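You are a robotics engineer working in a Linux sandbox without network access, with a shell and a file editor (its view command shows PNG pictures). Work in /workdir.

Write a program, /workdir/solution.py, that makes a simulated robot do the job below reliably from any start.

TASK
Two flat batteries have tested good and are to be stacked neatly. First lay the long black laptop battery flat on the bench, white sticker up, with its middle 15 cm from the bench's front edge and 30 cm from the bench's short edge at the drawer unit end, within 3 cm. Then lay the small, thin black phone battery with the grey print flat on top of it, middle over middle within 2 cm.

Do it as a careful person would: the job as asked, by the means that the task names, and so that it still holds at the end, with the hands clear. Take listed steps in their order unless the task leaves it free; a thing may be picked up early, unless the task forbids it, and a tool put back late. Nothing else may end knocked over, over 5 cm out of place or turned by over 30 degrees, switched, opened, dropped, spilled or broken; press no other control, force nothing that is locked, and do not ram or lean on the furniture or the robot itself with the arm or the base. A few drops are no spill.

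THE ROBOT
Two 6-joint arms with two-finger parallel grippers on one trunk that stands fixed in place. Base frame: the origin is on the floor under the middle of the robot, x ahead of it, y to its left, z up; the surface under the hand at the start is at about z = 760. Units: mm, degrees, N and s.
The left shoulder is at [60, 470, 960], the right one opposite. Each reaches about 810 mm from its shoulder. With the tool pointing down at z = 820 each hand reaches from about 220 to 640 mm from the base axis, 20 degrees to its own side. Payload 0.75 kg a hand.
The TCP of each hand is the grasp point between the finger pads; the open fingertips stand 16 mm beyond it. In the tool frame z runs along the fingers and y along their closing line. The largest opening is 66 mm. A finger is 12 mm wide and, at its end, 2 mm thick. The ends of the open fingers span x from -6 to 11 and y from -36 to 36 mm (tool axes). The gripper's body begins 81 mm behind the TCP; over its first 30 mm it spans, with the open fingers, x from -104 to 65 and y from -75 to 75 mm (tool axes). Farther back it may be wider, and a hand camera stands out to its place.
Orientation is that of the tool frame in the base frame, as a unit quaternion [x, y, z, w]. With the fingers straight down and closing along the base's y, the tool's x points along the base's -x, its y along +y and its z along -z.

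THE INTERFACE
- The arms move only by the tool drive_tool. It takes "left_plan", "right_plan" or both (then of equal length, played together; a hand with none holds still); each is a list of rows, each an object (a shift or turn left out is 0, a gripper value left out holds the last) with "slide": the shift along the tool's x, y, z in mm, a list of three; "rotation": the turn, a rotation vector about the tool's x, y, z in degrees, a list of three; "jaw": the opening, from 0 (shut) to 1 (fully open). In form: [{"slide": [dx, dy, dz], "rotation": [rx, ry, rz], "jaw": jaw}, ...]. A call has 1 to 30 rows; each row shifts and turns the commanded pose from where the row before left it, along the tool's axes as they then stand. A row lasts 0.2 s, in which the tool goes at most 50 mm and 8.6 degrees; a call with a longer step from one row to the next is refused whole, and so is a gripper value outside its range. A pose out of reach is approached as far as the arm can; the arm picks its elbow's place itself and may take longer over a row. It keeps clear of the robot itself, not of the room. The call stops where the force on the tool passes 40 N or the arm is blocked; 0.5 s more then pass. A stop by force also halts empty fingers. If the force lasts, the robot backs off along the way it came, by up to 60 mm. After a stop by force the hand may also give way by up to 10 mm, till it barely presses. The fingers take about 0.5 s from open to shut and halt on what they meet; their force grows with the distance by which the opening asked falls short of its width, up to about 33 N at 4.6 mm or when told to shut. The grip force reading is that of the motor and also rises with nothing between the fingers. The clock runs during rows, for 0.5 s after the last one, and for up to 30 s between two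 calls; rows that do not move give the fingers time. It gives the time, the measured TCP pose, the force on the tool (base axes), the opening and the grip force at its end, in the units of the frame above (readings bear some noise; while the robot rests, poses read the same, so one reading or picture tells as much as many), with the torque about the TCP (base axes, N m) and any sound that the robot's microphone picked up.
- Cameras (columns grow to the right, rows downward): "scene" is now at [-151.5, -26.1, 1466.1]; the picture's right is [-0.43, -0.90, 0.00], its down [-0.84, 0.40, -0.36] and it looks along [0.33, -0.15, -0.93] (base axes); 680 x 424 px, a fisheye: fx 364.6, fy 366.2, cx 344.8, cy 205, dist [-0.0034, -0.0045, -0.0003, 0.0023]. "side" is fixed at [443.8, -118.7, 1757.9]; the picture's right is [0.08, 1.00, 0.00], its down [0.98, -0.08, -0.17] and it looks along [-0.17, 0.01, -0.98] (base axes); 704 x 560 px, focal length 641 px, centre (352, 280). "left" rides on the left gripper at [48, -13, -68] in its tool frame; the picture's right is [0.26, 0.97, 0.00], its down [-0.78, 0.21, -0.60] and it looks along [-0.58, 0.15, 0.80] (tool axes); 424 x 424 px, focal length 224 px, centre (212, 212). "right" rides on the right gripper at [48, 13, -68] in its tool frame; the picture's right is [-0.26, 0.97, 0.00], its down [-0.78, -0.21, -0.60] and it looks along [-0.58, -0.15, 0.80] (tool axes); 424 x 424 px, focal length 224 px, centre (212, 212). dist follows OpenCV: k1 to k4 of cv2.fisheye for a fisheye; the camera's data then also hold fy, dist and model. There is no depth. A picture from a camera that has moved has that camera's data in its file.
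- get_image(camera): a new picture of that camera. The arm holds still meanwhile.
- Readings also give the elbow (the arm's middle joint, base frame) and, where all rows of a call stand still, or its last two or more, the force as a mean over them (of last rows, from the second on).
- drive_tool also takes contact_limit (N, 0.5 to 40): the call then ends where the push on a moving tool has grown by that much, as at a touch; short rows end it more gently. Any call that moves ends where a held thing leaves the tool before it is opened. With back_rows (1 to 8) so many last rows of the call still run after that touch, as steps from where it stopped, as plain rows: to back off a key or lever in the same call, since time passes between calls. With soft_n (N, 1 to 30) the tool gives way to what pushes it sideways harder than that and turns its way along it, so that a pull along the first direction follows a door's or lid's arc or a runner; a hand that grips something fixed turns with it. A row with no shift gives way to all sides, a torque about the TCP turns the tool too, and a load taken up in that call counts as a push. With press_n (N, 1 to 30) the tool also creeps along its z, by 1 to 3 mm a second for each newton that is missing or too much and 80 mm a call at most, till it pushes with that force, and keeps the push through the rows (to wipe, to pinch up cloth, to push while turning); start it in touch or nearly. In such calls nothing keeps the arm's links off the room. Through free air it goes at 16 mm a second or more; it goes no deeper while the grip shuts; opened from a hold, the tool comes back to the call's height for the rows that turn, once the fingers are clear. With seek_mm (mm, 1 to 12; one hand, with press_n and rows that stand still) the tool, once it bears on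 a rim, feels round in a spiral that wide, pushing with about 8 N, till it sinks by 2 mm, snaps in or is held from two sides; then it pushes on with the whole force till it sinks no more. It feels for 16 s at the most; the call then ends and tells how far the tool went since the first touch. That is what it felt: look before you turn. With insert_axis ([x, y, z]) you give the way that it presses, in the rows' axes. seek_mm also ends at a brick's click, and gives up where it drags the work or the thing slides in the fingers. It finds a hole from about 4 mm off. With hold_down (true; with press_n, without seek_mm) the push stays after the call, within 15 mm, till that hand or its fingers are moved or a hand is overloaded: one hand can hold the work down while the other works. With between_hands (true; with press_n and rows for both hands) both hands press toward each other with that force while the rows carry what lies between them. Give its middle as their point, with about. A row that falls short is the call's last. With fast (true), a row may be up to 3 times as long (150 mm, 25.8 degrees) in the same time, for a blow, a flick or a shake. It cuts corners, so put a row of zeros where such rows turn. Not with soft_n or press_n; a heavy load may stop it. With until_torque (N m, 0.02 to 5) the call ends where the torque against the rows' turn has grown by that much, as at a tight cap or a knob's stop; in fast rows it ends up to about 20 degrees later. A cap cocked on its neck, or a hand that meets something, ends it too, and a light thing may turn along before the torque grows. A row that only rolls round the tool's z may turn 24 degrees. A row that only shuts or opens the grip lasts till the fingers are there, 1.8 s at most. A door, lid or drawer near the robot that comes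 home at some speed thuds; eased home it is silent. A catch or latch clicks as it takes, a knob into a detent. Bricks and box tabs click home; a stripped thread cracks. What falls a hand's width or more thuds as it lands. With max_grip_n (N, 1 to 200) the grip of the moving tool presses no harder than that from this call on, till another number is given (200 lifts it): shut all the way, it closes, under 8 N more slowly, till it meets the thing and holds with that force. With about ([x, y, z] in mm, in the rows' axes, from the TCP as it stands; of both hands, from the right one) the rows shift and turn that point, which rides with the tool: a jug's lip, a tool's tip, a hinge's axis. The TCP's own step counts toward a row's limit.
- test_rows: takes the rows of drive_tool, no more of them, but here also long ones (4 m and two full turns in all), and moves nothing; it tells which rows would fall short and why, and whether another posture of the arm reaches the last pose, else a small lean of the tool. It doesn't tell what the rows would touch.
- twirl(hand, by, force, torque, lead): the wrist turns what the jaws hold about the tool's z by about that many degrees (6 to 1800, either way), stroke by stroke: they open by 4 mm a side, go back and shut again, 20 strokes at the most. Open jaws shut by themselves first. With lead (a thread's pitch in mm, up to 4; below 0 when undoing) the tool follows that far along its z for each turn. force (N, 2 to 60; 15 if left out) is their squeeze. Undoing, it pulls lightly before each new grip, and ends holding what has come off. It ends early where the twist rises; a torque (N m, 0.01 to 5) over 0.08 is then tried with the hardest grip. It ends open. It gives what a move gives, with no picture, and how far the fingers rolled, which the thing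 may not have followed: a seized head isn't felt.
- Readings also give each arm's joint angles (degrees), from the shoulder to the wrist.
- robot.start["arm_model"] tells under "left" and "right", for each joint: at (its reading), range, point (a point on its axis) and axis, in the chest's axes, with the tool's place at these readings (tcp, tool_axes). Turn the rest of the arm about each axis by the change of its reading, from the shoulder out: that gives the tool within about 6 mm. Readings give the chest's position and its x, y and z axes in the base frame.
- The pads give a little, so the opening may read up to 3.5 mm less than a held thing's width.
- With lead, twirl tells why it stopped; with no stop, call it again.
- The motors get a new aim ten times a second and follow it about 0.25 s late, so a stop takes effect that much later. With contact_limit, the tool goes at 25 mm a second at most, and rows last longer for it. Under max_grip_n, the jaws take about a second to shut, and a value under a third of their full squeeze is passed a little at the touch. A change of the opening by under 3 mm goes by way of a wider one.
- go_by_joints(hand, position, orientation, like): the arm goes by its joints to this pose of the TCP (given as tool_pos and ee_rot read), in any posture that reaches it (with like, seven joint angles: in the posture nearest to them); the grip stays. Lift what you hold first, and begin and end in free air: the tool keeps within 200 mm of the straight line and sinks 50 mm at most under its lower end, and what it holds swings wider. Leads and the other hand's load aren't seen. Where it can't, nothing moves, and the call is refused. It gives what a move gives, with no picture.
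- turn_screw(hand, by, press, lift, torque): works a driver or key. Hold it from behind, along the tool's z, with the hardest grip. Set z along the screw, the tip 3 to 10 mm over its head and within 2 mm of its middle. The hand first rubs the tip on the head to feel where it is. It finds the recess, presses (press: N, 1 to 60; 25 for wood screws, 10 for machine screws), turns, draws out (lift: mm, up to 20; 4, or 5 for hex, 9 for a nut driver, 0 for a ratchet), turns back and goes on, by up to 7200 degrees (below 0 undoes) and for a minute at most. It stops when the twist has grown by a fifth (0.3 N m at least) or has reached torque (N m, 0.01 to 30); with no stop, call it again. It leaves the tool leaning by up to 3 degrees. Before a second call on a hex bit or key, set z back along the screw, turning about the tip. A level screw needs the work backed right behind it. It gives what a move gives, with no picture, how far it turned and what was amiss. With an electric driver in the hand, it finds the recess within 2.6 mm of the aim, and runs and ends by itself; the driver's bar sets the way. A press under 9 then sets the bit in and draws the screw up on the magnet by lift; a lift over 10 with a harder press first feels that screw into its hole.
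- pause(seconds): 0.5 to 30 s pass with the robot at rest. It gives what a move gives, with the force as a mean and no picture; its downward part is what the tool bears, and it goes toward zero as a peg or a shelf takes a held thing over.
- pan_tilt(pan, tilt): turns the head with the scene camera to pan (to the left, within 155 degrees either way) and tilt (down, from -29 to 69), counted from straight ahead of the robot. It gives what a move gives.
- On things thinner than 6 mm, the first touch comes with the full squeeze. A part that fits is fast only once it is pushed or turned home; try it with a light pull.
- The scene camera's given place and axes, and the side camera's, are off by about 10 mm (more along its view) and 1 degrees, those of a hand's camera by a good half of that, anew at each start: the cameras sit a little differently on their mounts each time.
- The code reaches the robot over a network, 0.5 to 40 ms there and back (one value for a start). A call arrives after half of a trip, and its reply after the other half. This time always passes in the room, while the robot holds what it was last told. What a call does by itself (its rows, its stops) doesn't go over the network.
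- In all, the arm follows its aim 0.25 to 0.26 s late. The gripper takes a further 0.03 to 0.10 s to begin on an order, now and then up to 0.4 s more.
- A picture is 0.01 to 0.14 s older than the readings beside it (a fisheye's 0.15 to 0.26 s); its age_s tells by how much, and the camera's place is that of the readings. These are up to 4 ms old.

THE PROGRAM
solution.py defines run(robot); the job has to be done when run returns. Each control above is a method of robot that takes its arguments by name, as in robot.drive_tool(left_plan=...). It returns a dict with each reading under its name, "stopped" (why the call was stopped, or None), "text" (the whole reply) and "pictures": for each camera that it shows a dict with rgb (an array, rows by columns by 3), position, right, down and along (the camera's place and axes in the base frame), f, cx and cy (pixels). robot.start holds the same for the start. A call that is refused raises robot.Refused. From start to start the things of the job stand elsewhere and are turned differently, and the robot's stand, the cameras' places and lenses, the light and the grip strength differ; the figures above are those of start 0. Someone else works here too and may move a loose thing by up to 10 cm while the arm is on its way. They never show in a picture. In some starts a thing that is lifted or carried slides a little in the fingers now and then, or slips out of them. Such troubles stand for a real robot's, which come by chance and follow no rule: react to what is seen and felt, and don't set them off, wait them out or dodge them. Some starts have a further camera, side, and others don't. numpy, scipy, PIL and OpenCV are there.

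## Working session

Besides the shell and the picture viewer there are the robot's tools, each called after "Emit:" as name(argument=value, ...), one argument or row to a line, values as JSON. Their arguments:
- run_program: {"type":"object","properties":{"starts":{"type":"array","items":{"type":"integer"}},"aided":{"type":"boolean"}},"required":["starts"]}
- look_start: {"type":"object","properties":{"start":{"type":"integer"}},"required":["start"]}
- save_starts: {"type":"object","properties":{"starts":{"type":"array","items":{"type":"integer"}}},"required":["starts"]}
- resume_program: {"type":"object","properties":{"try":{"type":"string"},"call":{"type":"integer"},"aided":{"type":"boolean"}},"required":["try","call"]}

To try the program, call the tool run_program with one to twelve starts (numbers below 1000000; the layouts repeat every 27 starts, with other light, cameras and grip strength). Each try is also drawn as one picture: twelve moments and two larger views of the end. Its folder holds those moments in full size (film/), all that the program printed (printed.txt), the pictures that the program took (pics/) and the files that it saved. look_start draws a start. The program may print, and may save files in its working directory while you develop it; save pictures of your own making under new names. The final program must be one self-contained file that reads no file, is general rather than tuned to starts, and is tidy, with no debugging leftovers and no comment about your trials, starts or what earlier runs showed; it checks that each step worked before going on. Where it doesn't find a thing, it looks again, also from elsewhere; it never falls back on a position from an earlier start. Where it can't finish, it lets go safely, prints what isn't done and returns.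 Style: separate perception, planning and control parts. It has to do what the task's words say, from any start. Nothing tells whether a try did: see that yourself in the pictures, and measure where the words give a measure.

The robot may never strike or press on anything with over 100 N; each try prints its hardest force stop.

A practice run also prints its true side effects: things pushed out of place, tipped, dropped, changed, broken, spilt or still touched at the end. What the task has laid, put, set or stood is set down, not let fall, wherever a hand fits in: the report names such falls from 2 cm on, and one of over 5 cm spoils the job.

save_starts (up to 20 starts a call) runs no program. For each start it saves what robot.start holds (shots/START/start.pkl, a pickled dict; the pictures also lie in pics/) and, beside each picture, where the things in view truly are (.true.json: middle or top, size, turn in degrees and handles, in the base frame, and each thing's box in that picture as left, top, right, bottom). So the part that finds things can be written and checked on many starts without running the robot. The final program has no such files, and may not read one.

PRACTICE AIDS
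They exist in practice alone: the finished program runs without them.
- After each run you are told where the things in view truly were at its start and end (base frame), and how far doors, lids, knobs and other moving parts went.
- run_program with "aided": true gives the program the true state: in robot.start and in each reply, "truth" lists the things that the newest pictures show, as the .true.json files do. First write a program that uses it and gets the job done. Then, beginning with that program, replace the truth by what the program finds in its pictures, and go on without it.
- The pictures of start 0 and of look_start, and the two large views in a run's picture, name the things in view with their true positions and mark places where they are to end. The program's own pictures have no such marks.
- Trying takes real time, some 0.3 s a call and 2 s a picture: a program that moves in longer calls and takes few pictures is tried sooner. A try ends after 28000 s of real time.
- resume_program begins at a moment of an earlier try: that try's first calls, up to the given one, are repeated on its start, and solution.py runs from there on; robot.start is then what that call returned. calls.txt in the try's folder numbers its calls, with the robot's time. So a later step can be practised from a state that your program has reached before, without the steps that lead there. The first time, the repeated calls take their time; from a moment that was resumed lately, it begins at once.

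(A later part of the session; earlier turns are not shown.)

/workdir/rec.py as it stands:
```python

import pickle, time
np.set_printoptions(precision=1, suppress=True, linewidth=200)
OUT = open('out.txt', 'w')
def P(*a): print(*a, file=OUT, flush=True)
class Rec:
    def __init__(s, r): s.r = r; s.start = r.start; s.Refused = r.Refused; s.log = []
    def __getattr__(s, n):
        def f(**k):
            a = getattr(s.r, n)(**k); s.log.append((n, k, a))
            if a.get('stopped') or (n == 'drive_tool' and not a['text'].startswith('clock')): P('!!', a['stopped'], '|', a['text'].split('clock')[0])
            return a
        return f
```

```bash
cd /workdir; wc -l src/*; cat mk.sh; cat src/a_base.py src/b_view.py
```

```text
  118 src/a_base.py
  171 src/b_view.py
  171 src/c_print.py
  205 src/d_bench.py
  184 src/e_plan.py
  272 src/f_arm.py
  132 src/g_job.py
 1253 total
cd /workdir; if [ "$1" = final ]; then cat src/[a-g]_*.py > solution.py; else cat src/[a-g]_*.py rec.py trace.py > solution.py; fi; python -c "import ast;ast.parse(open('solution.py').read())"
"""Lay the laptop battery at its place on the bench, then stack the phone battery on it.

The program has four parts: perception (pictures to poses), planning (viewpoints, grips and
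places), control (closed-loop arm moves) and the job, which looks, acts and looks again.
Lengths are in mm and angles in degrees, in the robot's base frame unless said otherwise.
"""
import copy
import itertools
from dataclasses import dataclass

import cv2
import numpy as np
from scipy.optimize import least_squares
from scipy.spatial.transform import Rotation

LAPTOP_PLACE = (150.0, 300.0)  # from the bench's front edge and from its short edge
BENCH_Z = 760.0
UP = np.array([0.0, 0.0, 1.0])
FULL_OPENING = 66.0
TIP = np.array([3.5, 0.0, 16.0])  # middle between the fingertips' ends, in the tool frame
TIP_HALF_WIDTH = 4.8


@dataclass(frozen=True)
class Battery:
    """A battery's size and the print on its top face, in its own axes (x along its length)."""
    name: str
    size: tuple
    window: tuple  # x from, x to, y from, y to: the part of the face that is matched
    detail: tuple  # the same for the part without the boldest mark, which other things may mimic
    marks: tuple   # the same for each printed patch, and how much lighter it is


LAPTOP = Battery("laptop battery", (262.0, 37.0, 16.0), (-80, 80, -16, 17), (-85, 22, -20, 20), (
    (28.9, 64.7, -8.9, 10.0, 1.0), (32.6, 60.5, -3.9, 6.5, -0.45), (34.5, 60.3, -6.8, -4.3, -0.35),
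    (-67.2, -39.7, 5.6, 10.3, 0.54), (-36.6, -18.0, 5.6, 10.3, 0.51), (-16.7, 5.9, 5.6, 10.3, 0.63),
    (7.8, 23.3, 5.7, 10.2, 0.62), (-66.9, -50.7, -3.4, 1.8, 0.35), (-48.8, -22.1, -3.1, 1.5, 0.44),
    (-20.4, -3.9, -3.1, 1.9, 0.42), (-67.3, -3.1, -9.9, -5.8, 0.25),
    (-34.1, -31.4, 14.8, 17.1, 0.76), (-20.4, -17.4, 15.9, 17.6, 0.98)))
PHONE = Battery("phone battery", (61.0, 43.0, 5.0), (-34, 34, -25, 25), (-40, 40, 4, 30), (
    (-30.5, 30.4, -21.4, 21.4, 1.0), (-28.2, 28.1, 0.0, 18.6, -0.84), (-28.1, 28.0, -19.4, -8.7, -0.84),
    (19.6, 27.6, -7.3, -1.3, -0.52), (-26.3, 16.4, -5.2, -3.1, 0.28), (-12.2, 25.1, -15.4, -13.0, 0.38)))


class Setback(Exception):
    """A step did not work; the message says which."""


# ======================================== Geometry ========================================

def wrap(angle, around=0.0):
    return (angle - around + 180) % 360 - 180 + around


def turn(angle):
    return Rotation.from_euler("z", angle, degrees=True)


def bearing(vector):
    return np.degrees(np.arctan2(vector[1], vector[0]))


def flat_distance(a, b):
    return np.hypot(*(a - b)[:2])


@dataclass(frozen=True)
class Pose:
    """A place and an orientation. A battery's pose is that of the middle of its top face."""
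    p: np.ndarray
    r: Rotation

    def __mul__(self, other):
        return Pose(self.apply(other.p), self.r * other.r)

    def inv(self):
        return Pose(-self.r.inv().apply(self.p), self.r.inv())

    def apply(self, points):
        return self.p + np.asarray(points, float) @ self.r.as_matrix().T

    def shifted(self, shift):
        return Pose(self.p + shift, self.r)

    def at_height(self, z):
        return Pose(np.array([*self.p[:2], z]), self.r)

    def levelled(self):
        return Pose(self.p, turn(self.yaw))

    @property
    def yaw(self):
        return bearing(self.r.apply([1, 0, 0]))

    @property
    def tilt(self):
        return np.degrees(np.arccos(np.clip(self.r.apply(UP)[2], -1, 1)))


FINGERS_DOWN = Rotation.from_matrix(np.diag([-1.0, 1.0, -1.0]))


def attitude(heading, lean=0.0, roll=0.0):
    """A hand whose camera looks along heading, with the fingers tipped that way by lean."""
    return Rotation.from_euler("ZXY", [heading, roll, -lean], degrees=True) * FINGERS_DOWN


def attitude_angles(rotation):
    heading, roll, back = (rotation * FINGERS_DOWN.inv()).as_euler("ZXY", degrees=True)
    return np.array([heading, -back, roll])


def box_corners(battery, margin=0.0):
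    length, width, height = battery.size
    return np.array([[x * (length / 2 + margin), y * (width / 2 + margin), -z * height]
                     for z in (0, 1) for x, y in ((1, 1), (-1, 1), (-1, -1), (1, -1))])


# ======================================= Perception =======================================

def camera_pose(picture):
    axes = np.array([picture[name] for name in ("right", "down", "along")]).T
    return Pose(np.array(picture["position"], float), Rotation.from_matrix(axes))


def blur(image, sigma):
    return cv2.GaussianBlur(image, (0, 0), sigma)


def sample(image, pixels):
    return cv2.remap(image, pixels.astype(np.float32), None, cv2.INTER_LINEAR,
                     borderMode=cv2.BORDER_REPLICATE)


class View:
    """A picture, its camera, and a mask of the pixels that nothing known hides."""

    def __init__(self, picture, pose=None):
        self.rgb = np.asarray(picture["rgb"], np.float32)
        self.grey = self.rgb.mean(axis=2)
        self.free = np.ones(self.grey.shape, np.uint8)
        self.pose = pose or camera_pose(picture)
        self.focal = np.array([picture["f"], picture.get("fy", picture["f"])])
        self.centre = np.array([picture["cx"], picture["cy"]]) - 0.5
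        self.fisheye = picture["dist"] if picture.get("model") == "fisheye" else None

    def _bend(self, angle):
        return angle * np.polyval([*self.fisheye[::-1], 1], angle ** 2)

    def project(self, points):
        local = (points - self.pose.p) @ self.pose.r.as_matrix()
        flat = local[..., :2] / np.maximum(local[..., 2:], 1.0)
        if self.fisheye is not None:
            radius = np.linalg.norm(flat, axis=-1, keepdims=True) + 1e-9
            flat = flat * self._bend(np.arctan(radius)) / radius
        return np.clip(self.centre + self.focal * flat, -2e4, 2e4)

    def rays(self, pixels):
        flat = (pixels - self.centre) / self.focal
        if self.fisheye is not None:
            radius = np.linalg.norm(flat, axis=-1, keepdims=True) + 1e-9
            angle = radius.copy()
            for _ in range(4):
                angle += radius - self._bend(angle)
            flat = flat * np.tan(angle) / radius
        return np.concatenate([flat, np.ones_like(flat[..., :1])], -1) @ self.pose.r.as_matrix().T

    def on_plane(self, rays, plane):
        """Where rays meet the xy plane of a pose, in that pose's x and y."""
        axes = plane.r.as_matrix()
        origin, rays = (self.pose.p - plane.p) @ axes, rays @ axes
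        return origin[:2] - rays[..., :2] * origin[2] / np.minimum(rays[..., 2:], -1e-3)

    def shows(self, points):
        pixels = self.project(points).astype(np.float32).reshape(len(points), -1, 2)
        return cv2.remap(self.free, pixels, None, cv2.INTER_NEAREST).reshape(points.shape[:-1]) > 0

    def placed(self, pose):
        other = copy.copy(self)
        other.pose = pose
        return other

    def hiding(self, pixels, margin=4):
        """This view without the convex hull of the pixels."""
        hidden = np.zeros_like(self.free)
        cv2.fillConvexPoly(hidden, cv2.convexHull(np.round(pixels).astype(np.int32)), 1)
        other = copy.copy(self)
        other.free = self.free & (1 - cv2.dilate(hidden, np.ones((2 * margin + 1,) * 2, np.uint8)))
        return other

    def hiding_battery(self, battery, pose):
        return self.hiding(self.project(pose.apply(box_corners(battery, 2.0))), 2)


def grid(middle, half, cell):
    """Points of a level square: rows run along y, columns along x."""
    steps = np.arange(-half, half + cell / 2, cell)
    return middle + np.stack(np.meshgrid(steps, steps, 0.0), -1)[:, :, 0]


def masked_blur(image, mask, sigma):
    weight = mask.astype(np.float32)
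    return blur(image * weight, sigma) / (blur(weight, sigma) + 1e-3)


# ---- The fingers in their own hand's camera ----

def finger_edges(opening, side):
    """A finger's end, inner and outer edge as the hand's camera sees them, in the tool frame."""
    ends = np.array([[[8.2, 0.0, 16], [-1.3, 0.0, 16]],
                     [[-1.3, 0.0, 16], [-19.1, 5.0, -34]],
                     [[14.6, 15.3, -14], [8.2, 3.1, 16]]])
    ends[..., 1] = side * (ends[..., 1] + opening / 2)
    return ends


def hide_fingers(view, tool, opening):
    for side in (-1, 1):
        _, inner, outer = view.project(tool.apply(finger_edges(opening, side)))
        view = view.hiding(np.array([*inner, *outer, inner[0] + 8 * (inner[1] - inner[0]),
                                     outer[1] + 12 * (outer[0] - outer[1])]))
    return view


class FingerOutline:
    """Points on the fingers' outline, to be matched to a picture of them against a light wall."""

    def __init__(self, view, opening):
        self.view = view
        self.image = blur(view.grey, 1.0)
        points, ways = [], []
        for side in (-1, 1):
            for (start, end), count in zip(finger_edges(opening, side), (5, 16, 16)):
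                points += [start + (end - start) * (i + 0.5) / count for i in range(count)]
                ways += [side * (end - start) / 100] * count
        self.points, self.ways = np.array(points), np.array(ways)

    def drawn(self, mount, shift=0.0):
        """The outline's pixels and outward normals for a camera at mount + shift."""
        view = self.view.placed(mount)
        pixels = view.project(self.points - shift)
        along = view.project(self.points + self.ways - shift) - pixels
        return pixels, along[..., ::-1] * [-1, 1] / np.linalg.norm(along, axis=-1, keepdims=True)

    def contrast(self, pixels, normals, span):
        inside = ((pixels > 3) & (pixels < np.array(self.image.shape[::-1]) - 4)).all(-1)
        return inside * abs(sample(self.image, pixels + span * normals)
                            - sample(self.image, pixels - span * normals))

    def found(self, mount):
        """The strongest edge near each outline point, and whether there is one."""
        pixels, normals = self.drawn(mount)
        tried = pixels[:, None] + normals[:, None] * np.linspace(-4, 4, 33)[:, None]
        contrast = self.contrast(tried, normals[:, None], 1.2)
        return tried[np.arange(len(tried)), contrast.argmax(1)], contrast.max(1) > 4


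def refine_mount(outlines, given, shift):
    """The mount near given + shift that fits the outlines best, and the share of them it fits."""
    def mount(x):
        return Pose(given.p + x[:3], Rotation.from_rotvec(x[3:], degrees=True) * given.r)

    def misses(x):
        parts = []
        for outline, (edge, clear) in zip(outlines, edges):
            pixels, normals = outline.drawn(mount(x))
            parts.append(((edge - pixels) * normals).sum(1)[clear])
        return np.concatenate(parts)

    error = np.r_[shift, 0, 0, 0]
    for _ in range(3):
        edges = [outline.found(mount(error)) for outline in outlines]
        error = least_squares(lambda x: np.r_[2 * misses(x), x[:3] / 6, x[3:] / 0.6],
                              error, loss="soft_l1").x
    return mount(error), (abs(misses(error)) < 1.0).sum() / sum(len(o.points) for o in outlines)


def calibrate_mount(outlines, given):
    """The camera's true pose in the tool frame, and the share of the outlines that it fits."""
    shifts = np.mgrid[-21:22:1.5, -12:13:1.5, -21:22:1.5].reshape(3, -1).T
    score = sum(np.tanh(o.contrast(*o.drawn(given, shifts[:, None]), 3.0) / 20).sum(1) for o in outlines)
    fits = []
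    for _ in range(5):
        shift = shifts[score.argmax()]
        fits.append(refine_mount(outlines, given, shift))
        score[np.linalg.norm(shifts - shift, axis=1) < 4] = 0
    return max(fits, key=lambda fit: fit[1])
```

```bash
cd /workdir; cat src/c_print.py src/d_bench.py
```

```text
# ---- The batteries, by their print ----

@dataclass(frozen=True)
class Sighting:
    pose: Pose
    score: float   # correlation of the picture with the print
    detail: float  # the same without the print's boldest mark

    @property
    def sure(self):
        return self.score > 0.82 and self.detail > 0.74 and self.merit > 1.6

    @property
    def merit(self):
        return self.score + self.detail - self.pose.tilt / 150


def within(points, box, margin=0.0):
    return ((points > np.subtract(box[::2], margin)) & (points < np.add(box[1::2], margin))).all(-1)


def draw_print(battery, points, softness):
    """The print's brightness at points of the top face, with edges as soft as given."""
    image = 0.0
    for x0, x1, y0, y1, level in battery.marks:
        inside = np.tanh((points - (x0, y0)) / softness) - np.tanh((points - (x1, y1)) / softness)
        image = image + level / 4 * inside[..., 0] * inside[..., 1]
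    return image


def flattener(points):
    """A function that frees brightnesses at these points of mean, slope and scale."""
    shading = np.linalg.qr(np.c_[np.ones(len(points)), points])[0]

    def flatten(values):
        values = values - shading @ (shading.T @ values)
        return values / (np.linalg.norm(values) + 1e-9)

    return flatten


def print_pixels(view, battery, pose, smoothing):
    """The pixels that should show the print: their rays, smoothed brightness and softness on the face.

    The last value tells how many independent samples they make. None if too few are in view.
    """
    x0, x1, y0, y1 = battery.window
    window = pose.apply(np.mgrid[x0:x1:17j, y0:y1:9j, 0:1].reshape(3, -1).T)
    shown = view.shows(window)
    if shown.mean() < 0.35:
        return None
    outline = view.project(window[shown]).astype(np.int32)
    side = np.sqrt(cv2.contourArea(cv2.convexHull(outline)))
    stride = max(1, int(side / 50))
    sigma = max(smoothing * np.clip(side / 70, 0.4, 2.0), stride / 2)
    low = np.maximum(outline.min(0) - 12, 0)
    high = np.minimum(outline.max(0) + 12, view.grey.shape[::-1])
    pixels = np.mgrid[low[0]:high[0]:stride, low[1]:high[1]:stride].reshape(2, -1).T
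    rays = view.rays(pixels)
    face = view.on_plane(rays, pose)
    pixel_size = np.hypot(*(view.on_plane(view.rays(pixels + d), pose) - face for d in np.eye(2)))
    keep = within(face, battery.window, np.minimum(sigma * pixel_size, 4))
    keep &= view.free[pixels[:, 1], pixels[:, 0]] > 0
    if keep.sum() < 60:
        return None
    grey = masked_blur(view.grey, view.free, sigma)[pixels[:, 1], pixels[:, 0]]
    softness = 1.2 * np.hypot(sigma, 0.8) * pixel_size
    # Something lighter may lie right beside the battery, such as the other one's sticker.
    model = np.c_[np.ones(len(face)), face, draw_print(battery, face, softness)]
    excess = grey - model @ np.linalg.lstsq(model[keep], grey[keep], rcond=None)[0]
    rim = (abs(face) > np.array(battery.size[:2]) / 2 - 2).any(1)
    keep &= ~rim | (excess < np.percentile(excess[keep], 88))
    return rays[keep], grey[keep], softness[keep], keep.sum() * stride ** 2 / (4 * sigma ** 2 + 4)


def fit_print_once(view, battery, pose, expected, smoothing):
    """Move pose until the print, blurred by smoothing, matches the picture; None if out of view."""
    pixels = print_pixels(view, battery, pose, smoothing)
    if pixels is None:
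        return None
    rays, grey, softness, samples = pixels
    flatten = flattener(view.on_plane(rays, pose))
    seen, weight = flatten(grey), np.sqrt(10 * min(samples, 300))

    def moved(x):
        return Pose(pose.p + x[:3], Rotation.from_rotvec(x[3:], degrees=True) * pose.r)

    def misfit(trial):
        drawn = flatten(draw_print(battery, view.on_plane(rays, trial), softness))
        return np.r_[weight * (drawn - seen), (trial.p[2] - expected.p[2]) / 8,
                     np.degrees(trial.r.apply(UP) - expected.r.apply(UP)) / 4]

    # The solver scales its steps by the unknowns, so they are counted from one.
    best = moved(least_squares(lambda x: misfit(moved(x - 1)), np.ones(6), diff_step=1e-2,
                               ftol=1e-3, xtol=1e-3, max_nfev=15).x - 1)
    face = view.on_plane(rays, best)
    drawn = draw_print(battery, face, softness)

    def correlation(part):
        if part.sum() < 30:
            return 0.0
        flatten_part = flattener(face[part])
        return flatten_part(drawn[part]) @ flatten_part(grey[part])

    return Sighting(best, flatten(drawn) @ seen, correlation(within(face, battery.detail)))


def fit_print(view, battery, guess):
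    """The battery's pose refined from a guess, coarse to fine; None if the print is not there."""
    pose = guess
    for smoothing in (3.0, 1.5, 0.6):
        sighting = fit_print_once(view, battery, pose, guess, smoothing)
        if sighting is None or sighting.score < 0.4:
            return None
        pose = sighting.pose
    change = Pose(pose.p - guess.p, guess.r.inv() * pose.r)
    return sighting if change.tilt < 30 and abs(change.p[2]) < 35 else None


def print_guesses(view, battery, middle, radius, count):
    """The level poses within radius of middle where the picture looks most like the print."""
    cell, extent = 2.0, np.hypot(*battery.window[1::2])
    points = grid(middle, radius + extent, cell)
    shown = view.shows(points)
    image = np.log(sample(view.grey, view.project(points)) + 12)
    image = blur((image - masked_blur(image, shown, 12 / cell)) * shown, 1.5 / cell)
    around = grid(np.zeros(3), cell * np.ceil(extent / cell), cell)
    best, best_yaw = np.zeros_like(image), np.zeros_like(image)
    for yaw in np.linspace(0, 360, int(extent), endpoint=False):
        face = (around @ turn(yaw).as_matrix())[..., :2]
        inside = within(face, battery.window, 3).astype(np.float32)
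        template = draw_print(battery, face, 3.0).astype(np.float32)
        template -= blur(template, 12 / cell)
        template = (template - template[inside > 0].mean()) * inside
        power = np.maximum(cv2.filter2D(image ** 2, -1, inside), 0) + inside.sum() * 0.04 ** 2
        match = cv2.filter2D(image, -1, template / np.linalg.norm(template)) / np.sqrt(power)
        best_yaw[match > best] = yaw
        best = np.maximum(best, match)
    best[np.linalg.norm(points - middle, axis=-1) > radius] = 0
    for _ in range(count):
        row, column = np.unravel_index(best.argmax(), best.shape)
        if best[row, column] < 0.25:
            return
        yield Pose(points[row, column], turn(best_yaw[row, column]))
        cv2.circle(best, (int(column), int(row)), int(14 / cell), 0, -1)


def best_sighting(sightings):
    return max((s for s in sightings if s and s.sure), key=lambda s: s.merit, default=None)


def search_print(view, battery, middle, radius, count=6):
    """The best sighting of the battery within radius of middle, or None."""
    return best_sighting(fit_print(view, battery, Pose(guess.p, guess.r * turn(flip)))
                         for guess in print_guesses(view, battery, middle, radius, count)
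                         for flip in ((0, 180) if battery is PHONE else (0,)))


def track_print(view, battery, guess, radius, close_up=False):
    """The battery where it was expected, or else anywhere within radius of there.

    Close up, single letters and bars show, so a looser match at the very place is enough.
    """
    near = fit_print(view, battery, guess)
    if near and near.sure and near.score > 0.93:
        return near
    if near and close_up and near.score > 0.7 and np.linalg.norm(near.pose.p - guess.p) < 6:
        return near
    return best_sighting([near, search_print(view, battery, guess.p, radius, 3)])


# ---- The bench, from several views of its top ----

CELL = 2.5  # of the top views in which the bench is studied


def level_plane(z):
    return Pose(z * UP, Rotation.identity())


def texture(view, points):
    """The fine mottling that a view shows at points of the bench top, at even contrast."""
    shown = view.shows(points)
    image = np.log(sample(view.grey, view.project(points)) + 12)
    detail = (masked_blur(image, shown, 0.9) - masked_blur(image, shown, 5)) * shown
    return detail / (np.sqrt(blur(detail ** 2, 5)) + 0.01), shown


def peak(scores):
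    """The highest score and its (x, y) between the pixels; None if it lies on the border."""
    _, best, _, (x, y) = cv2.minMaxLoc(scores)
    if not (0 < x < scores.shape[1] - 1 and 0 < y < scores.shape[0] - 1):
        return None
    a, b, c = np.array([scores[y, x - 1:x + 2], scores[y - 1:y + 2, x]]).T
    return best, np.array([x, y]) + (a - c) / (2 * (a - 2 * b + c) - 1e-9)


def tie_points(views, middle, search, patch=11):
    """For each pair of views, the pixels at which both show the same spots of the bench top."""
    points = grid(middle, 420, CELL)
    textures = [texture(view, points) for view in views]
    ties, reach = [], patch + search
    for i, j in itertools.combinations(range(len(views)), 2):
        (first, shown), (second, shown_too) = textures[i], textures[j]
        shared = cv2.erode((shown & shown_too).astype(np.uint8), np.ones((2 * patch + 1,) * 2))
        pairs = []
        for y, x in itertools.product(range(reach, len(points) - reach, 12), repeat=2):
            found = shared[y, x] and peak(cv2.matchTemplate(
                second[y - reach:y + reach + 1, x - reach:x + reach + 1],
                first[y - patch:y + patch + 1, x - patch:x + patch + 1], cv2.TM_CCOEFF_NORMED))
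            if found and found[0] > 0.5:
                pairs.append((points[y, x], points[y, x] + np.r_[CELL * (found[1] - search), 0]))
        if pairs:
            here, there = np.swapaxes(pairs, 0, 1)
            ties.append((i, j, views[i].project(here), views[j].project(there)))
    return ties


def align_views(views, tips, rulers, middle):
    """Correct the views' poses until they agree on the bench top; None if they do not.

    tips are the fingertips' places, which are read more truly than the hand's attitude.
    rulers maps a view's index to two pixels that show the ends of the laptop battery's window.
    """
    bench, battery_top = level_plane(BENCH_Z), level_plane(BENCH_Z + LAPTOP.size[2])

    def corrected(x):
        turns = Rotation.from_rotvec(x[:, 3:], degrees=True)
        return [view.placed(Pose(tip + x[i, :3], turns[i]) * view.pose.shifted(-tip))
                for i, (view, tip) in enumerate(zip(views, tips))]

    def spot(view, pixels, plane):
        return view.on_plane(view.rays(pixels), plane)

    def gaps(x):
        trial = corrected(x)
        return np.concatenate([spot(trial[i], a, bench) - spot(trial[j], b, bench) for i, j, a, b in ties])

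    def misfit(x, softness):
        x = x.reshape(-1, 6)
        trial, gap = corrected(x), gaps(x) / softness
        size = np.linalg.norm(gap, axis=1, keepdims=True) + 1e-9
        lengths = [np.linalg.norm(np.subtract(*spot(trial[i], ends, battery_top))) for i, ends in rulers.items()]
        return np.r_[(gap * np.sqrt(np.log1p(size ** 2)) / size).ravel(),
                     np.array(lengths) - (LAPTOP.window[1] - LAPTOP.window[0]),
                     (x / [6, 6, 6, 8, 8, 8]).ravel(), (x - x.mean(0))[:, 3:].ravel() / 2]

    errors = np.zeros((len(views), 6))
    for search, softness in ((14, 8.0), (6, 2.0), (3, 0.8)):
        ties = tie_points(corrected(errors), middle, search)
        if not ties:
            return None
        errors = least_squares(lambda x: misfit(x - 1, softness), errors.ravel() + 1,
                               ftol=1e-4, max_nfev=25).x.reshape(-1, 6) - 1
    agreeing = np.linalg.norm(gaps(errors), axis=1) < 1.5
    return corrected(errors) if agreeing.sum() > 15 * len(views) else None


def blur_along(image, axis, along, across=0.01):
    sigmas = (across, along) if axis == 0 else (along, across)
    return cv2.GaussianBlur(image.astype(np.float32), (0, 0), sigmaX=sigmas[0], sigmaY=sigmas[1])


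def edge_evidence(tops, axis):
    """How surely the views show an edge along the given picture axis at each point; NaN if unseen."""
    steps, across = [], 1 - axis
    for image, shown in tops:
        inner = cv2.erode(shown.astype(np.uint8), np.ones((7, 7))) > 0
        size = np.linalg.norm(np.gradient(blur_along(image, axis, 5.0, 0.5), axis=across), axis=-1)
        around = np.maximum(np.roll(size, 3, across), np.roll(size, -3, across))
        steps.append(np.where(inner, np.clip((size - around) / (size + 0.01), 0, 1), np.nan))
    steps = np.sort(steps, axis=0)
    count = np.isfinite(steps).sum(0)
    return np.where(count >= 2, np.take_along_axis(steps, (count // 3)[None], 0)[0], np.nan)


def agreement(tops, axis):
    """How alike the views are along the given picture axis, which they are on the bench top only."""
    details = []
    for image, shown in tops:
        fine, coarse = (blur_along(image.mean(-1) * shown, axis, sigma) / (blur_along(shown, axis, sigma) + 1e-3)
                        for sigma in (1, 6))
        detail = (fine - coarse) * shown
        details.append(np.where(shown, detail / (np.sqrt(blur_along(detail ** 2, axis, 10)) + 0.005), np.nan))
    products = np.array([a * b for a, b in itertools.combinations(details, 2)])
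    count = np.isfinite(products).sum(0)
    return np.where(count > 0, np.nansum(products, axis=0) / np.maximum(count, 1), np.nan)


def line_scores(evidence, axis, cell):
    """The mean evidence along the stretch that starts at each point; stretches little seen lose."""
    def ahead(values):
        kernel = np.ones((length, 1) if axis == 0 else (1, length))
        return cv2.filter2D(values.astype(np.float32), -1, kernel, anchor=(0, 0), borderType=cv2.BORDER_CONSTANT)

    length = int(325 / cell)
    return ahead(np.nan_to_num(evidence)) / (ahead(np.isfinite(evidence)) + length / 4)


def find_corner(views, inside):
    """The corner at the right end of the bench's front edge, given a point on the bench; or None.

    The pose's x leads in from the front edge and its y in from the short edge. These edges are the
    long lines at which the views cease to agree, unlike shadows, floor joints or the robot's deck.
    """
    images = [np.log(blur(view.rgb, 0.6) + 12) for view in views]

    def top_views(yaw, cell):
        points = Pose(inside, turn(yaw)).apply(grid(np.zeros(3), 450, cell))
        return points, [(sample(image, view.project(points)), view.shows(points))
                        for view, image in zip(views, images)]

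    def edges(tops, cell):
        """Scores of the front and the short edge for each corner before and right of inside."""
        return np.array([line_scores(edge_evidence(tops, axis), axis, cell) for axis in (0, 1)])[
            :, :int(420 / cell), :int(420 / cell)]

    def best_yaw(yaws, cell):
        return max(yaws, key=lambda yaw: edges(top_views(yaw, cell)[1], cell).prod(0).max())

    yaw = best_yaw(best_yaw(np.arange(-66, 23, 2.0), 2 * CELL) + np.arange(-2, 2.1, 0.5), CELL)
    points, tops = top_views(yaw, CELL)
    lines = edges(tops, CELL)
    alike = [line_scores(agreement(tops, axis), axis, CELL) for axis in (0, 1)]
    steps = np.array([np.mean([np.roll(alike[axis], -k, 1 - axis) - np.roll(alike[axis], k, 1 - axis)
                               for k in (2, 3, 4)], axis=0) for axis in (0, 1)])
    scores = lines * np.maximum(steps[:, :lines.shape[1], :lines.shape[2]], 0)
    row, column = np.unravel_index(scores.prod(0).argmax(), scores.shape[1:])
    return Pose(points[row, column], turn(yaw)) if scores[:, row, column].min() > 0.05 else None


# ---- The whole scene ----

def sight_batteries(view, guesses, radius):
    """The batteries' poses in one view; the phone battery comes first, as it may lie on the other."""
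    poses = {}
    for battery in (PHONE, LAPTOP):
        sighting = track_print(view, battery, guesses[battery], radius) if battery in guesses else None
        if sighting:
            poses[battery] = sighting.pose
            view = view.hiding_battery(battery, sighting.pose)
    return poses


def triangulate(sightings):
    """One level pose from (camera place, pose) pairs; None unless two of them agree."""
    groups = [[s for s in sightings if flat_distance(s[1].p, other.p) < 15] for _, other in sightings]
    group = max(groups, key=len, default=[])
    if len(group) < 2:
        return None
    rays = [(pose.p - camera) / np.linalg.norm(pose.p - camera) for camera, pose in group]
    weights = [np.eye(3) - 0.98 * np.outer(ray, ray) for ray in rays]
    point = np.linalg.solve(sum(weights), sum(w @ pose.p for w, (_, pose) in zip(weights, group)))
    return Pose(point, turn(np.median([wrap(pose.yaw, group[0][1].yaw) for _, pose in group])))


def measure_scene(views, tips, guesses):
    """The bench's corner and the batteries' poses from views of one hand, as far as they show."""
    sighted = [sight_batteries(view, guesses, 140) for view in views]
    ends = [[LAPTOP.window[0], 0, 0], [LAPTOP.window[1], 0, 0]]
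    rulers = {i: views[i].project(seen[LAPTOP].apply(ends)) for i, seen in enumerate(sighted) if LAPTOP in seen}
    aligned = align_views(views, tips, rulers, np.r_[np.mean(tips, axis=0)[:2], BENCH_Z])
    if aligned is None:
        return None, {}
    poses = {}
    for battery in (LAPTOP, PHONE):
        pose = triangulate([(new.pose.p, new.pose * old.pose.inv() * seen[battery])
                            for old, new, seen in zip(views, aligned, sighted) if battery in seen])
        if pose:
            poses[battery] = pose
    if LAPTOP not in poses:
        return None, poses
    bare = [view.hiding_battery(LAPTOP, poses[LAPTOP]) for view in aligned]
    return find_corner(bare, poses[LAPTOP].at_height(BENCH_Z).p), poses
```

```bash
cd /workdir; cat src/e_plan.py src/f_arm.py
```

```text
# ======================================== Planning ========================================

class ArmModel:
    """The kinematics of one arm."""

    def __init__(self, start, side):
        model = start["arm_model"][side]
        chest = Pose(np.array(start["chest position"], float),
                     Rotation.from_matrix(np.array(start["chest axes"]).T))
        self.angles = np.array(model["at"], float)
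        self.points = chest.apply(model["point"])
        self.axes = chest.r.apply(model["axis"])
        self.shoulder, elbow, wrist = self.points[[1, 3, 5]]
        self.length = np.linalg.norm(elbow - self.shoulder) + np.linalg.norm(wrist - elbow)
        self.wrist = np.array([0, 0, -np.linalg.norm(chest.apply(model["tcp"]) - wrist)]) - TIP

    def jacobian(self, angles, tip):
        """The tip's shift and turn for one degree of each joint."""
        link, columns = Pose(np.zeros(3), Rotation.identity()), []
        for point, axis, angle in zip(self.points, self.axes, angles - self.angles):
            way = link.r.apply(axis)
            columns.append(np.r_[np.radians(np.cross(way, tip - link.apply(point))), way])
            spin = Rotation.from_rotvec(axis * angle, degrees=True)
            link = link * Pose(point - spin.apply(point), spin)
        return np.array(columns).T

    def azimuth(self, point):
        return bearing(point - self.shoulder)

    def spare_reach(self, pose):
        return self.length - np.linalg.norm(pose.apply(self.wrist) - self.shoulder)

    def path(self, start, goal, step, angle_step):
        """Poses on the straight way to goal, turning the way round that the wrist allows."""
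        ends = [attitude_angles(pose.r) for pose in (start, goal)]
        for angles, pose in zip(ends, (start, goal)):
            angles[0] = wrap(angles[0], self.azimuth(pose.p))
        count = int(np.ceil(max(np.linalg.norm(goal.p - start.p) / step,
                                np.linalg.norm(ends[1] - ends[0]) / angle_step, 1)))
        return [Pose(start.p + (goal.p - start.p) * i / count,
                     attitude(*(ends[0] + (ends[1] - ends[0]) * i / count)))
                for i in range(1, count + 1)]


# ---- Where to look from ----

def rest_pose(model, heading=0.0, lean=70.0):
    """High up and clear of the bench, with the hand's camera facing the wall."""
    return Pose(model.shoulder + turn(heading).apply([490, 0, 300]), attitude(heading, lean))


def lookout(model, point, heading, lean):
    """A pose to look from, drawn in toward the shoulder as far as the arm's reach needs."""
    pose = Pose(point, attitude(heading, lean))
    while model.spare_reach(pose) < 25:
        inward = model.shoulder - pose.apply(model.wrist)
        pose = pose.shifted(5 * inward / np.linalg.norm(inward))
    return pose


def survey_lookouts(model, laptop, attempt):
    """Four views along the laptop battery from the robot's side of it, other ones at each attempt."""
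    heading = model.azimuth(laptop.p) + 35
    heading += wrap(2 * (laptop.yaw - heading)) / 2
    back, aside, swing = [(0, 0, 0), (60, 40, 0), (20, 70, -30), (100, -30, 25)][attempt % 4]
    return [lookout(model, laptop.at_height(BENCH_Z + 270).p + turn(heading).apply([x - back, y + aside, 0]),
                    heading + 10 + swing, lean)
            for x, y, lean in ((-125, 60, -22), (-125, 160, -22), (-45, 150, -18), (-45, 60, -18))]


def sweep_lookouts(model):
    """Views that together cover what an arm can reach on the bench."""
    inward = -np.sign(model.shoulder[1])
    return [lookout(model, np.r_[model.shoulder[:2], BENCH_Z + 230] + turn(angle).apply([470, 0, 0]), angle, 0)
            for angle in inward * np.array([10, 30, 50])]


# ---- Where the batteries go ----

def gap_between(first, first_pose, second, second_pose):
    """The clear distance between two batteries seen from above; below zero if they overlap."""
    outlines = [pose.apply(box_corners(battery)) for battery, pose in ((first, first_pose), (second, second_pose))]
    ways = [turn(pose.yaw + angle).apply([1, 0, 0]) for pose in (first_pose, second_pose)
            for angle in (0, 90, 180, 270)]
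    return max((outlines[0] @ way).min() - (outlines[1] @ way).max() for way in ways)


def laptop_target(bench):
    return Pose(bench.apply([*LAPTOP_PLACE, LAPTOP.size[2]]), bench.r * turn(90))


def laptop_place(bench, phone):
    """The target, edged away from the phone battery if that lies close; None if it is in the way."""
    target = laptop_target(bench)
    away = (target.p - phone.p) * [1, 1, 0]
    for shift, gap in ((0, 20), (4, 20), (8, 5)):
        place = target.shifted(shift * away / (np.linalg.norm(away) + 1e-6))
        if gap_between(LAPTOP, place, PHONE, phone) > gap:
            return place
    return None


def aside_place(bench, laptop, phone):
    """A spot for the phone battery between the front edge and the laptop battery's place."""
    spots = [Pose(bench.apply([70, y, PHONE.size[2]]), bench.r * turn(90)) for y in range(100, 501, 100)]
    return min(spots, key=lambda spot: (gap_between(PHONE, spot, LAPTOP, laptop) < 20,
                                        flat_distance(spot.p, phone.p)))


def on_top_of(laptop):
    return laptop.levelled().shifted(PHONE.size[2] * UP)


# ---- How they are gripped ----

HAND_BULK = np.array([[70, -35, -75], [70, 35, -75], [62, -75, -127], [62, 75, -127],
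                      [-108, -75, -97], [-108, 75, -97]])  # camera and body, from the tips
DECK_FRONT, DECK_TOP = 170.0, 820.0  # of the robot's own trunk
CLUTTER_HEIGHT = 45.0


@dataclass(frozen=True)
class Grip:
    side: str
    heading: float  # of the hand, from the battery's length
    lean: float
    twist: float    # of the battery when laid down, from its place's own yaw

    def width(self, battery):
        return battery.size[0 if self.heading % 180 else 1]

    def opening(self, battery):
        return min(self.width(battery) + 22, FULL_OPENING)

    def hand(self, battery, pose):
        """The fingertips round the battery's middle, their lowest corners level with its underside."""
        rise = TIP_HALF_WIDTH * abs(np.sin(np.radians(self.lean))) - battery.size[2]
        return Pose(pose.p + rise * UP, attitude(pose.yaw + self.heading, self.lean))

    def laid(self, place):
        return Pose(place.p, place.r * turn(self.twist))


def posture_cost(model, hand, bench):
    """How awkward a pose near the bench is: for reach, for the wrist, and for the hand's bulk."""
    spare = model.spare_reach(hand)
    wrist_turn = abs(wrap(attitude_angles(hand.r)[0] - model.azimuth(hand.p)))
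    bulk = hand.apply(HAND_BULK)
    if spare < 10 or wrist_turn > 140 or ((bulk[:, 0] < DECK_FRONT + 15) & (bulk[:, 2] < DECK_TOP + 20)).any():
        return np.inf
    # The bench is clear from its corner up to the batteries; beyond them other things may stand.
    on_bench = bench.inv().apply(bulk)
    beyond = (on_bench[:, :2] > np.maximum(bench.inv().apply(hand.p)[:2], LAPTOP_PLACE) + 35).any(1)
    beyond &= (on_bench[:, :2] > 0).all(1)
    return (max(0, 50 - spare) ** 2 / 100 + max(0, wrist_turn - 100) ** 2 / 200
            + (beyond * np.maximum(CLUTTER_HEIGHT - on_bench[:, 2], 0)).max() / 2)


def fingers_blocked(hand, opening, laptop):
    """Whether an open finger would come down on the laptop battery's side."""
    tips = hand.apply([[x, y * (opening / 2 + d), 0] for x in (-8, 8) for y in (-1, 1) for d in (0, 10)])
    tips = laptop.inv().apply(tips)
    return ((abs(tips[:, :2]) < np.array(LAPTOP.size[:2]) / 2 + 2).all(1) & (tips[:, 2] < -6)).any()


def choose_grip(models, battery, poses, place, bench, failures):
    """The easiest grip with which one hand can both pick the battery up and lay it at place."""
    def cost(grip):
        pick, lay = grip.hand(battery, poses[battery]), grip.hand(battery, grip.laid(place))
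        total = sum(posture_cost(models[grip.side], hand, bench) for hand in (pick, lay))
        total += (grip.lean - 12) ** 2 / 100 + 4 * failures.count((battery, grip.side, grip.width(battery)))
        total += abs(wrap(poses[battery].yaw - place.yaw - grip.twist)) / (180 if battery is PHONE else 10)
        total += 8 * (grip.opening(battery) - grip.width(battery) < 10) + 2 * bool(grip.twist % 180)
        if battery is PHONE:
            total += 30 * fingers_blocked(pick, grip.opening(battery), poses[LAPTOP])
        return total

    ways = (0, 90, 180, 270) if battery is PHONE else (0, 180)
    best = min(itertools.starmap(Grip, itertools.product(models, ways, range(0, 39, 2), ways)), key=cost)
    if np.isinf(cost(best)):
        raise Setback(f"no hand reaches both the {battery.name} and its place")
    return best


# ======================================== Control =========================================

class Arm:
    """One arm, moved by feedback on its readings. Its poses are those of the fingertips.

    The hand truly stands some degrees off its readings. skew is the rotation from the read
    attitude to the true one, as last seen from a battery that lies level.
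    """
    SLACK = np.array([0.1, 0.8, 0.0, 0.35, 0.0, 0.15, 0.0])  # how far friction holds each joint back

    def __init__(self, robot, side):
        self.robot, self.side = robot, side
        self.reading = robot.start
        self.model = ArmModel(robot.start, side)
        self.skew = Rotation.identity()
        self.lag = np.zeros(7)
        self.mount = self.read_tool.inv() * camera_pose(robot.start["pictures"][side])

    @property
    def read_tool(self):
        return Pose(np.array(self.reading[self.side + "_tool_pos"], float),
                    Rotation.from_quat(self.reading[self.side + "_ee_rot"]))

    @property
    def pose(self):
        tool = self.read_tool
        return Pose(tool.apply(TIP), self.skew * tool.r)

    @property
    def joints(self):
        return np.array(self.reading[self.side + "_joint angles"], float)

    @property
    def opening(self):
        return self.reading[self.side + "_width"]

    def look(self):
        picture = self.robot.get_image(camera=self.side)["pictures"][self.side]
        tool = self.pose.shifted(-self.pose.r.apply(TIP))
        return hide_fingers(View(picture, tool * self.mount), tool, self.opening)

    def level_by(self, seen):
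        """Take a battery just seen as level; returns its pose under the corrected attitude."""
        in_hand = self.pose.inv() * seen
        skew = (seen.levelled().r * seen.r.inv() * self.skew).as_rotvec(degrees=True)
        self.skew = Rotation.from_rotvec(skew / max(1, np.linalg.norm(skew) / 12), degrees=True)
        return self.pose * in_hand

    def _drive(self, rows):
        """Play rows; returns whether they all ran."""
        for first in range(0, len(rows), 30):
            self.reading = self.robot.drive_tool(**{self.side + "_plan": rows[first:first + 30]})
            if self.reading["stopped"]:
                return False
        return True

    def set_jaws(self, opening):
        """Open or shut, once more if a stop halted the fingers."""
        rows = [{"jaw": opening / FULL_OPENING}, {}]
        return self._drive(rows) or self._drive(rows)

    def _as_read(self, goal):
        """The goal in terms of the readings, leaning the hand further if it is out of reach."""
        read = Pose(goal.p, self.skew.inv() * goal.r)
        outward = turn(self.model.azimuth(goal.p)).apply([0, -1, 0])
        for _ in range(10):
            if self.model.spare_reach(read) < 10:
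                read = Pose(read.p, Rotation.from_rotvec(outward, degrees=True) * read.r)
        return read

    def move(self, goal, step=10.0):
        """One move from the read pose to goal, with the slack of reversing joints taken up first."""
        tool, before, goal = self.read_tool, self.joints, self._as_read(goal)
        start = Pose(tool.apply(TIP), tool.r)
        jacobian = self.model.jacobian(before, start.p)
        wanted = np.linalg.pinv(jacobian) @ np.r_[goal.p - start.p, (goal.r * start.r.inv()).as_rotvec(True)]
        take_up = (np.sign(wanted) * self.SLACK - self.lag) * (abs(wanted) > 0.25)
        shift, spin = np.split(jacobian @ take_up, 2)
        taken_up = Pose(start.p + shift, Rotation.from_rotvec(spin, degrees=True) * start.r)
        path = [start] + self.model.path(start, goal, step, 7.0)
        rows = [self._row(a, b) for a, b in [(start, taken_up), *zip(path, path[1:])]]
        ran = self._drive(rows + [{}])
        moved = self.joints - before
        self.lag = np.where(abs(moved) > 0.4, np.sign(moved) * self.SLACK,
                            np.clip(self.lag + take_up + wanted - moved, -self.SLACK, self.SLACK))
        return ran

    @staticmethod
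    def _row(start, end):
        change = start.inv() * end
        return {"slide": (change.apply(-TIP) + TIP).tolist(), "rotation": change.r.as_rotvec(True).tolist()}

    def settle(self, goal, tolerance=2.0, tries=4):
        """Move until the readings are near goal; heights, which the arm holds worst, count half."""
        for _ in range(tries):
            self.move(goal)
            if np.linalg.norm((goal.p - self.pose.p) * [1, 1, 0.5]) < tolerance:
                return

    def travel(self, goal):
        """A long move through free air, which begins and ends well above the bench."""
        safe = BENCH_Z + 130
        if self.pose.p[2] < safe - 20:
            self.move(self.pose.at_height(safe), 20)
        self.skew = Rotation.identity()
        over = goal.at_height(max(goal.p[2], safe))
        if not (self.move(over, 35) or self.move(over, 20)) and np.linalg.norm(over.p - self.pose.p) > 60:
            raise Setback(f"the {self.side} arm was stopped on its way")
        if goal.p[2] < safe:
            self.move(goal, 20)

    def rest(self):
        if np.linalg.norm(rest_pose(self.model).p - self.pose.p) > 50:
            self.travel(rest_pose(self.model))

    def lower_until_touch(self, goal, overshoot):
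        """Sink toward goal in short steps until the hand stalls or is overshoot below it."""
        stalls = 0
        for _ in range(25):
            z = self.pose.p[2]
            if z < goal.p[2] - overshoot or stalls >= (2 if z < goal.p[2] + 7 else 4):
                return
            if not self.move(goal.at_height(z - np.clip((z - goal.p[2]) / 2, 3, 8))):
                return
            stalls = stalls + 1 if z - self.pose.p[2] < 1.0 else 0

    def calibrate(self):
        """Find the camera's mount from the fingers' outline against the wall."""
        for heading, lean in ((0, 70), (-25, 70), (25, 70), (0, 95)):
            self.travel(rest_pose(self.model, heading, lean))
            outlines = []
            for opening in (43.0, FULL_OPENING):
                self.set_jaws(opening)
                outlines.append(FingerOutline(self.look(), self.opening))
            mount, share = calibrate_mount(outlines, self.mount)
            if share > 0.8:
                self.mount = mount
                return
        print(f"The {self.side} camera's mount could not be checked; its given place is used.")


class Handling:
    """One hand picks one battery up, carries it low over the bench and sets it down."""

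    def __init__(self, arm, battery, grip, poses):
        self.arm, self.battery, self.grip = arm, battery, grip
        self.poses = poses  # where the batteries were last known to be; kept up to date
        self.load = None    # the battery's pose in the hand, while it is held
        self.tried = False  # whether the hand has come down to the battery

    def observe(self, battery):
        """Look at a battery that lies on the bench, from higher up if it is not where expected."""
        for radius in (50, 160):
            view = self.arm.look()
            if battery is LAPTOP:
                view = view.hiding_battery(PHONE, self.poses[PHONE])
            sighting = track_print(view, battery, self.poses[battery].levelled(), radius)
            if sighting:
                self.poses[battery] = self.arm.level_by(sighting.pose)
                return self.poses[battery]
            self.arm.move(self.arm.pose.at_height(BENCH_Z + 170), 20)
        raise Setback(f"the {battery.name} was not where it had been seen")

    def preview_stack(self):
        """See the laptop battery from the pose in which the phone battery will be laid on it."""
        def hand(height):
            return self.grip.hand(PHONE, self.grip.laid(on_top_of(self.poses[LAPTOP]))).shifted(height * UP)

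        expected = self.poses[LAPTOP]
        self.arm.travel(hand(80))
        self.observe(LAPTOP)
        self.arm.settle(hand(35), 4)
        if flat_distance(self.observe(LAPTOP).p, expected.p) > 35:
            raise Setback("the laptop battery has been moved")
        return on_top_of(self.poses[LAPTOP]), self.arm.skew

    def misalignment(self, goal):
        """How far the hand is off its line of descent; under 1 the fingers will pass the battery."""
        heading, _, roll = attitude_angles(self.arm.pose.r)
        along, across, _ = turn(-heading).apply(self.arm.pose.p - goal.p)
        play = (self.grip.opening(self.battery) - self.grip.width(self.battery)) / 2
        twist = wrap(heading - attitude_angles(goal.r)[0])
        return max(abs(across) / min(0.7 * play, 4), abs(along) / 7, abs(twist) / 4, abs(roll) / 3)

    def approach(self):
        """Bring the fingers down round the battery, looking again before each stage."""
        arm, battery = self.arm, self.battery
        planned = before = self.poses[battery]
        stages = [70, 38, battery.size[2] + 10]
        arm.travel(self.grip.hand(battery, planned).shifted(100 * UP))
        for _ in range(18):
            pose = self.observe(battery)
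            if flat_distance(pose.p, planned.p) > 45:
                raise Setback(f"the {battery.name} has been moved")
            goal = self.grip.hand(battery, pose)
            height, off = arm.pose.p[2] - goal.p[2], self.misalignment(goal)
            steady, before = flat_distance(pose.p, before.p) < 3 + height / 10, pose
            if height < (2.0 if battery is PHONE else 7.0) and off < 1.5:
                return goal
            if height < stages[2] + 8 and steady and off < 1:
                if battery is PHONE:
                    arm.lower_until_touch(goal, 2.0)
                else:
                    arm.settle(goal.shifted(3 * UP), 1.5)
                continue
            if height < battery.size[2] + 3:
                arm.settle(arm.pose.at_height(goal.p[2] + stages[2]), 3)
            self.tried = self.tried or height < stages[1]
            stage = 0 if off > 12 or height > 85 else 1 if off > 5 or height > 50 else 2
            arm.settle(goal.shifted(stages[stage] * UP), (4, 3, 1.5)[stage])
        raise Setback(f"the fingers did not get round the {battery.name}")

    def holds(self):
        return abs(self.arm.opening - self.grip.width(self.battery)) < 5

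    def check_hold(self):
        if not self.holds():
            self.load = None
            raise Setback(f"the {self.battery.name} slipped out of the fingers")
        self.poses[self.battery] = (self.arm.pose * self.load).levelled()

    def look_at_load(self):
        sighting = track_print(self.arm.look(), self.battery, self.arm.pose * self.load, 25)
        if sighting:
            self.load = self.arm.pose.inv() * sighting.pose

    def pick(self):
        self.arm.set_jaws(self.grip.opening(self.battery))
        self.approach()
        load = self.arm.pose.inv() * self.poses[self.battery]
        self.load = Pose(load.p * [1, 0, 1], load.r)
        self.arm.set_jaws(0)
        if not self.holds():
            raise Setback(f"the fingers did not close on the {self.battery.name}")

    def hand_for(self, pose):
        """Where the hand must be for the battery to have this pose, within the leans it can take."""
        heading, lean, roll = attitude_angles((pose * self.load.inv()).r)
        rotation = attitude(heading, np.clip(lean, -10, 40), np.clip(roll, -8, 8))
        return Pose(pose.p - rotation.apply(self.load.p), rotation)

    def carry(self, place, skew, clearance):
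        """Lift the battery to just above the higher of its two places and take it over to place."""
        arm, start = self.arm, self.poses[self.battery]
        rise = clearance + max(0, place.p[2] - start.p[2])
        arm.settle(arm.pose.shifted(rise * UP), 2.5, 6)
        self.check_hold()
        self.look_at_load()
        arm.skew = skew or arm.skew
        over = place.at_height(start.p[2] + rise)
        for waypoint in arm.model.path(arm.pose, self.hand_for(over), 30, 15):
            arm.settle(waypoint.at_height(self.hand_for(over).p[2]), 4, 3)
            self.check_hold()
        self.look_at_load()
        arm.settle(self.hand_for(over), 2.5)
        self.check_hold()
        arm.lower_until_touch(self.hand_for(place), 12)
        self.check_hold()
        self.load = None
        arm.set_jaws(self.grip.opening(self.battery))

    def let_go(self):
        """Set down whatever is still held, and rise clear with open fingers."""
        arm = self.arm
        if self.load is not None and arm.opening > 10:
            arm.lower_until_touch(arm.pose.at_height(BENCH_Z + 5), 15)
            arm.set_jaws(min(arm.opening + 22, FULL_OPENING))
        if arm.pose.p[2] < BENCH_Z + 60:
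            arm.settle(arm.pose.shifted(45 * UP), 8, 3)
        arm.set_jaws(FULL_OPENING)
```

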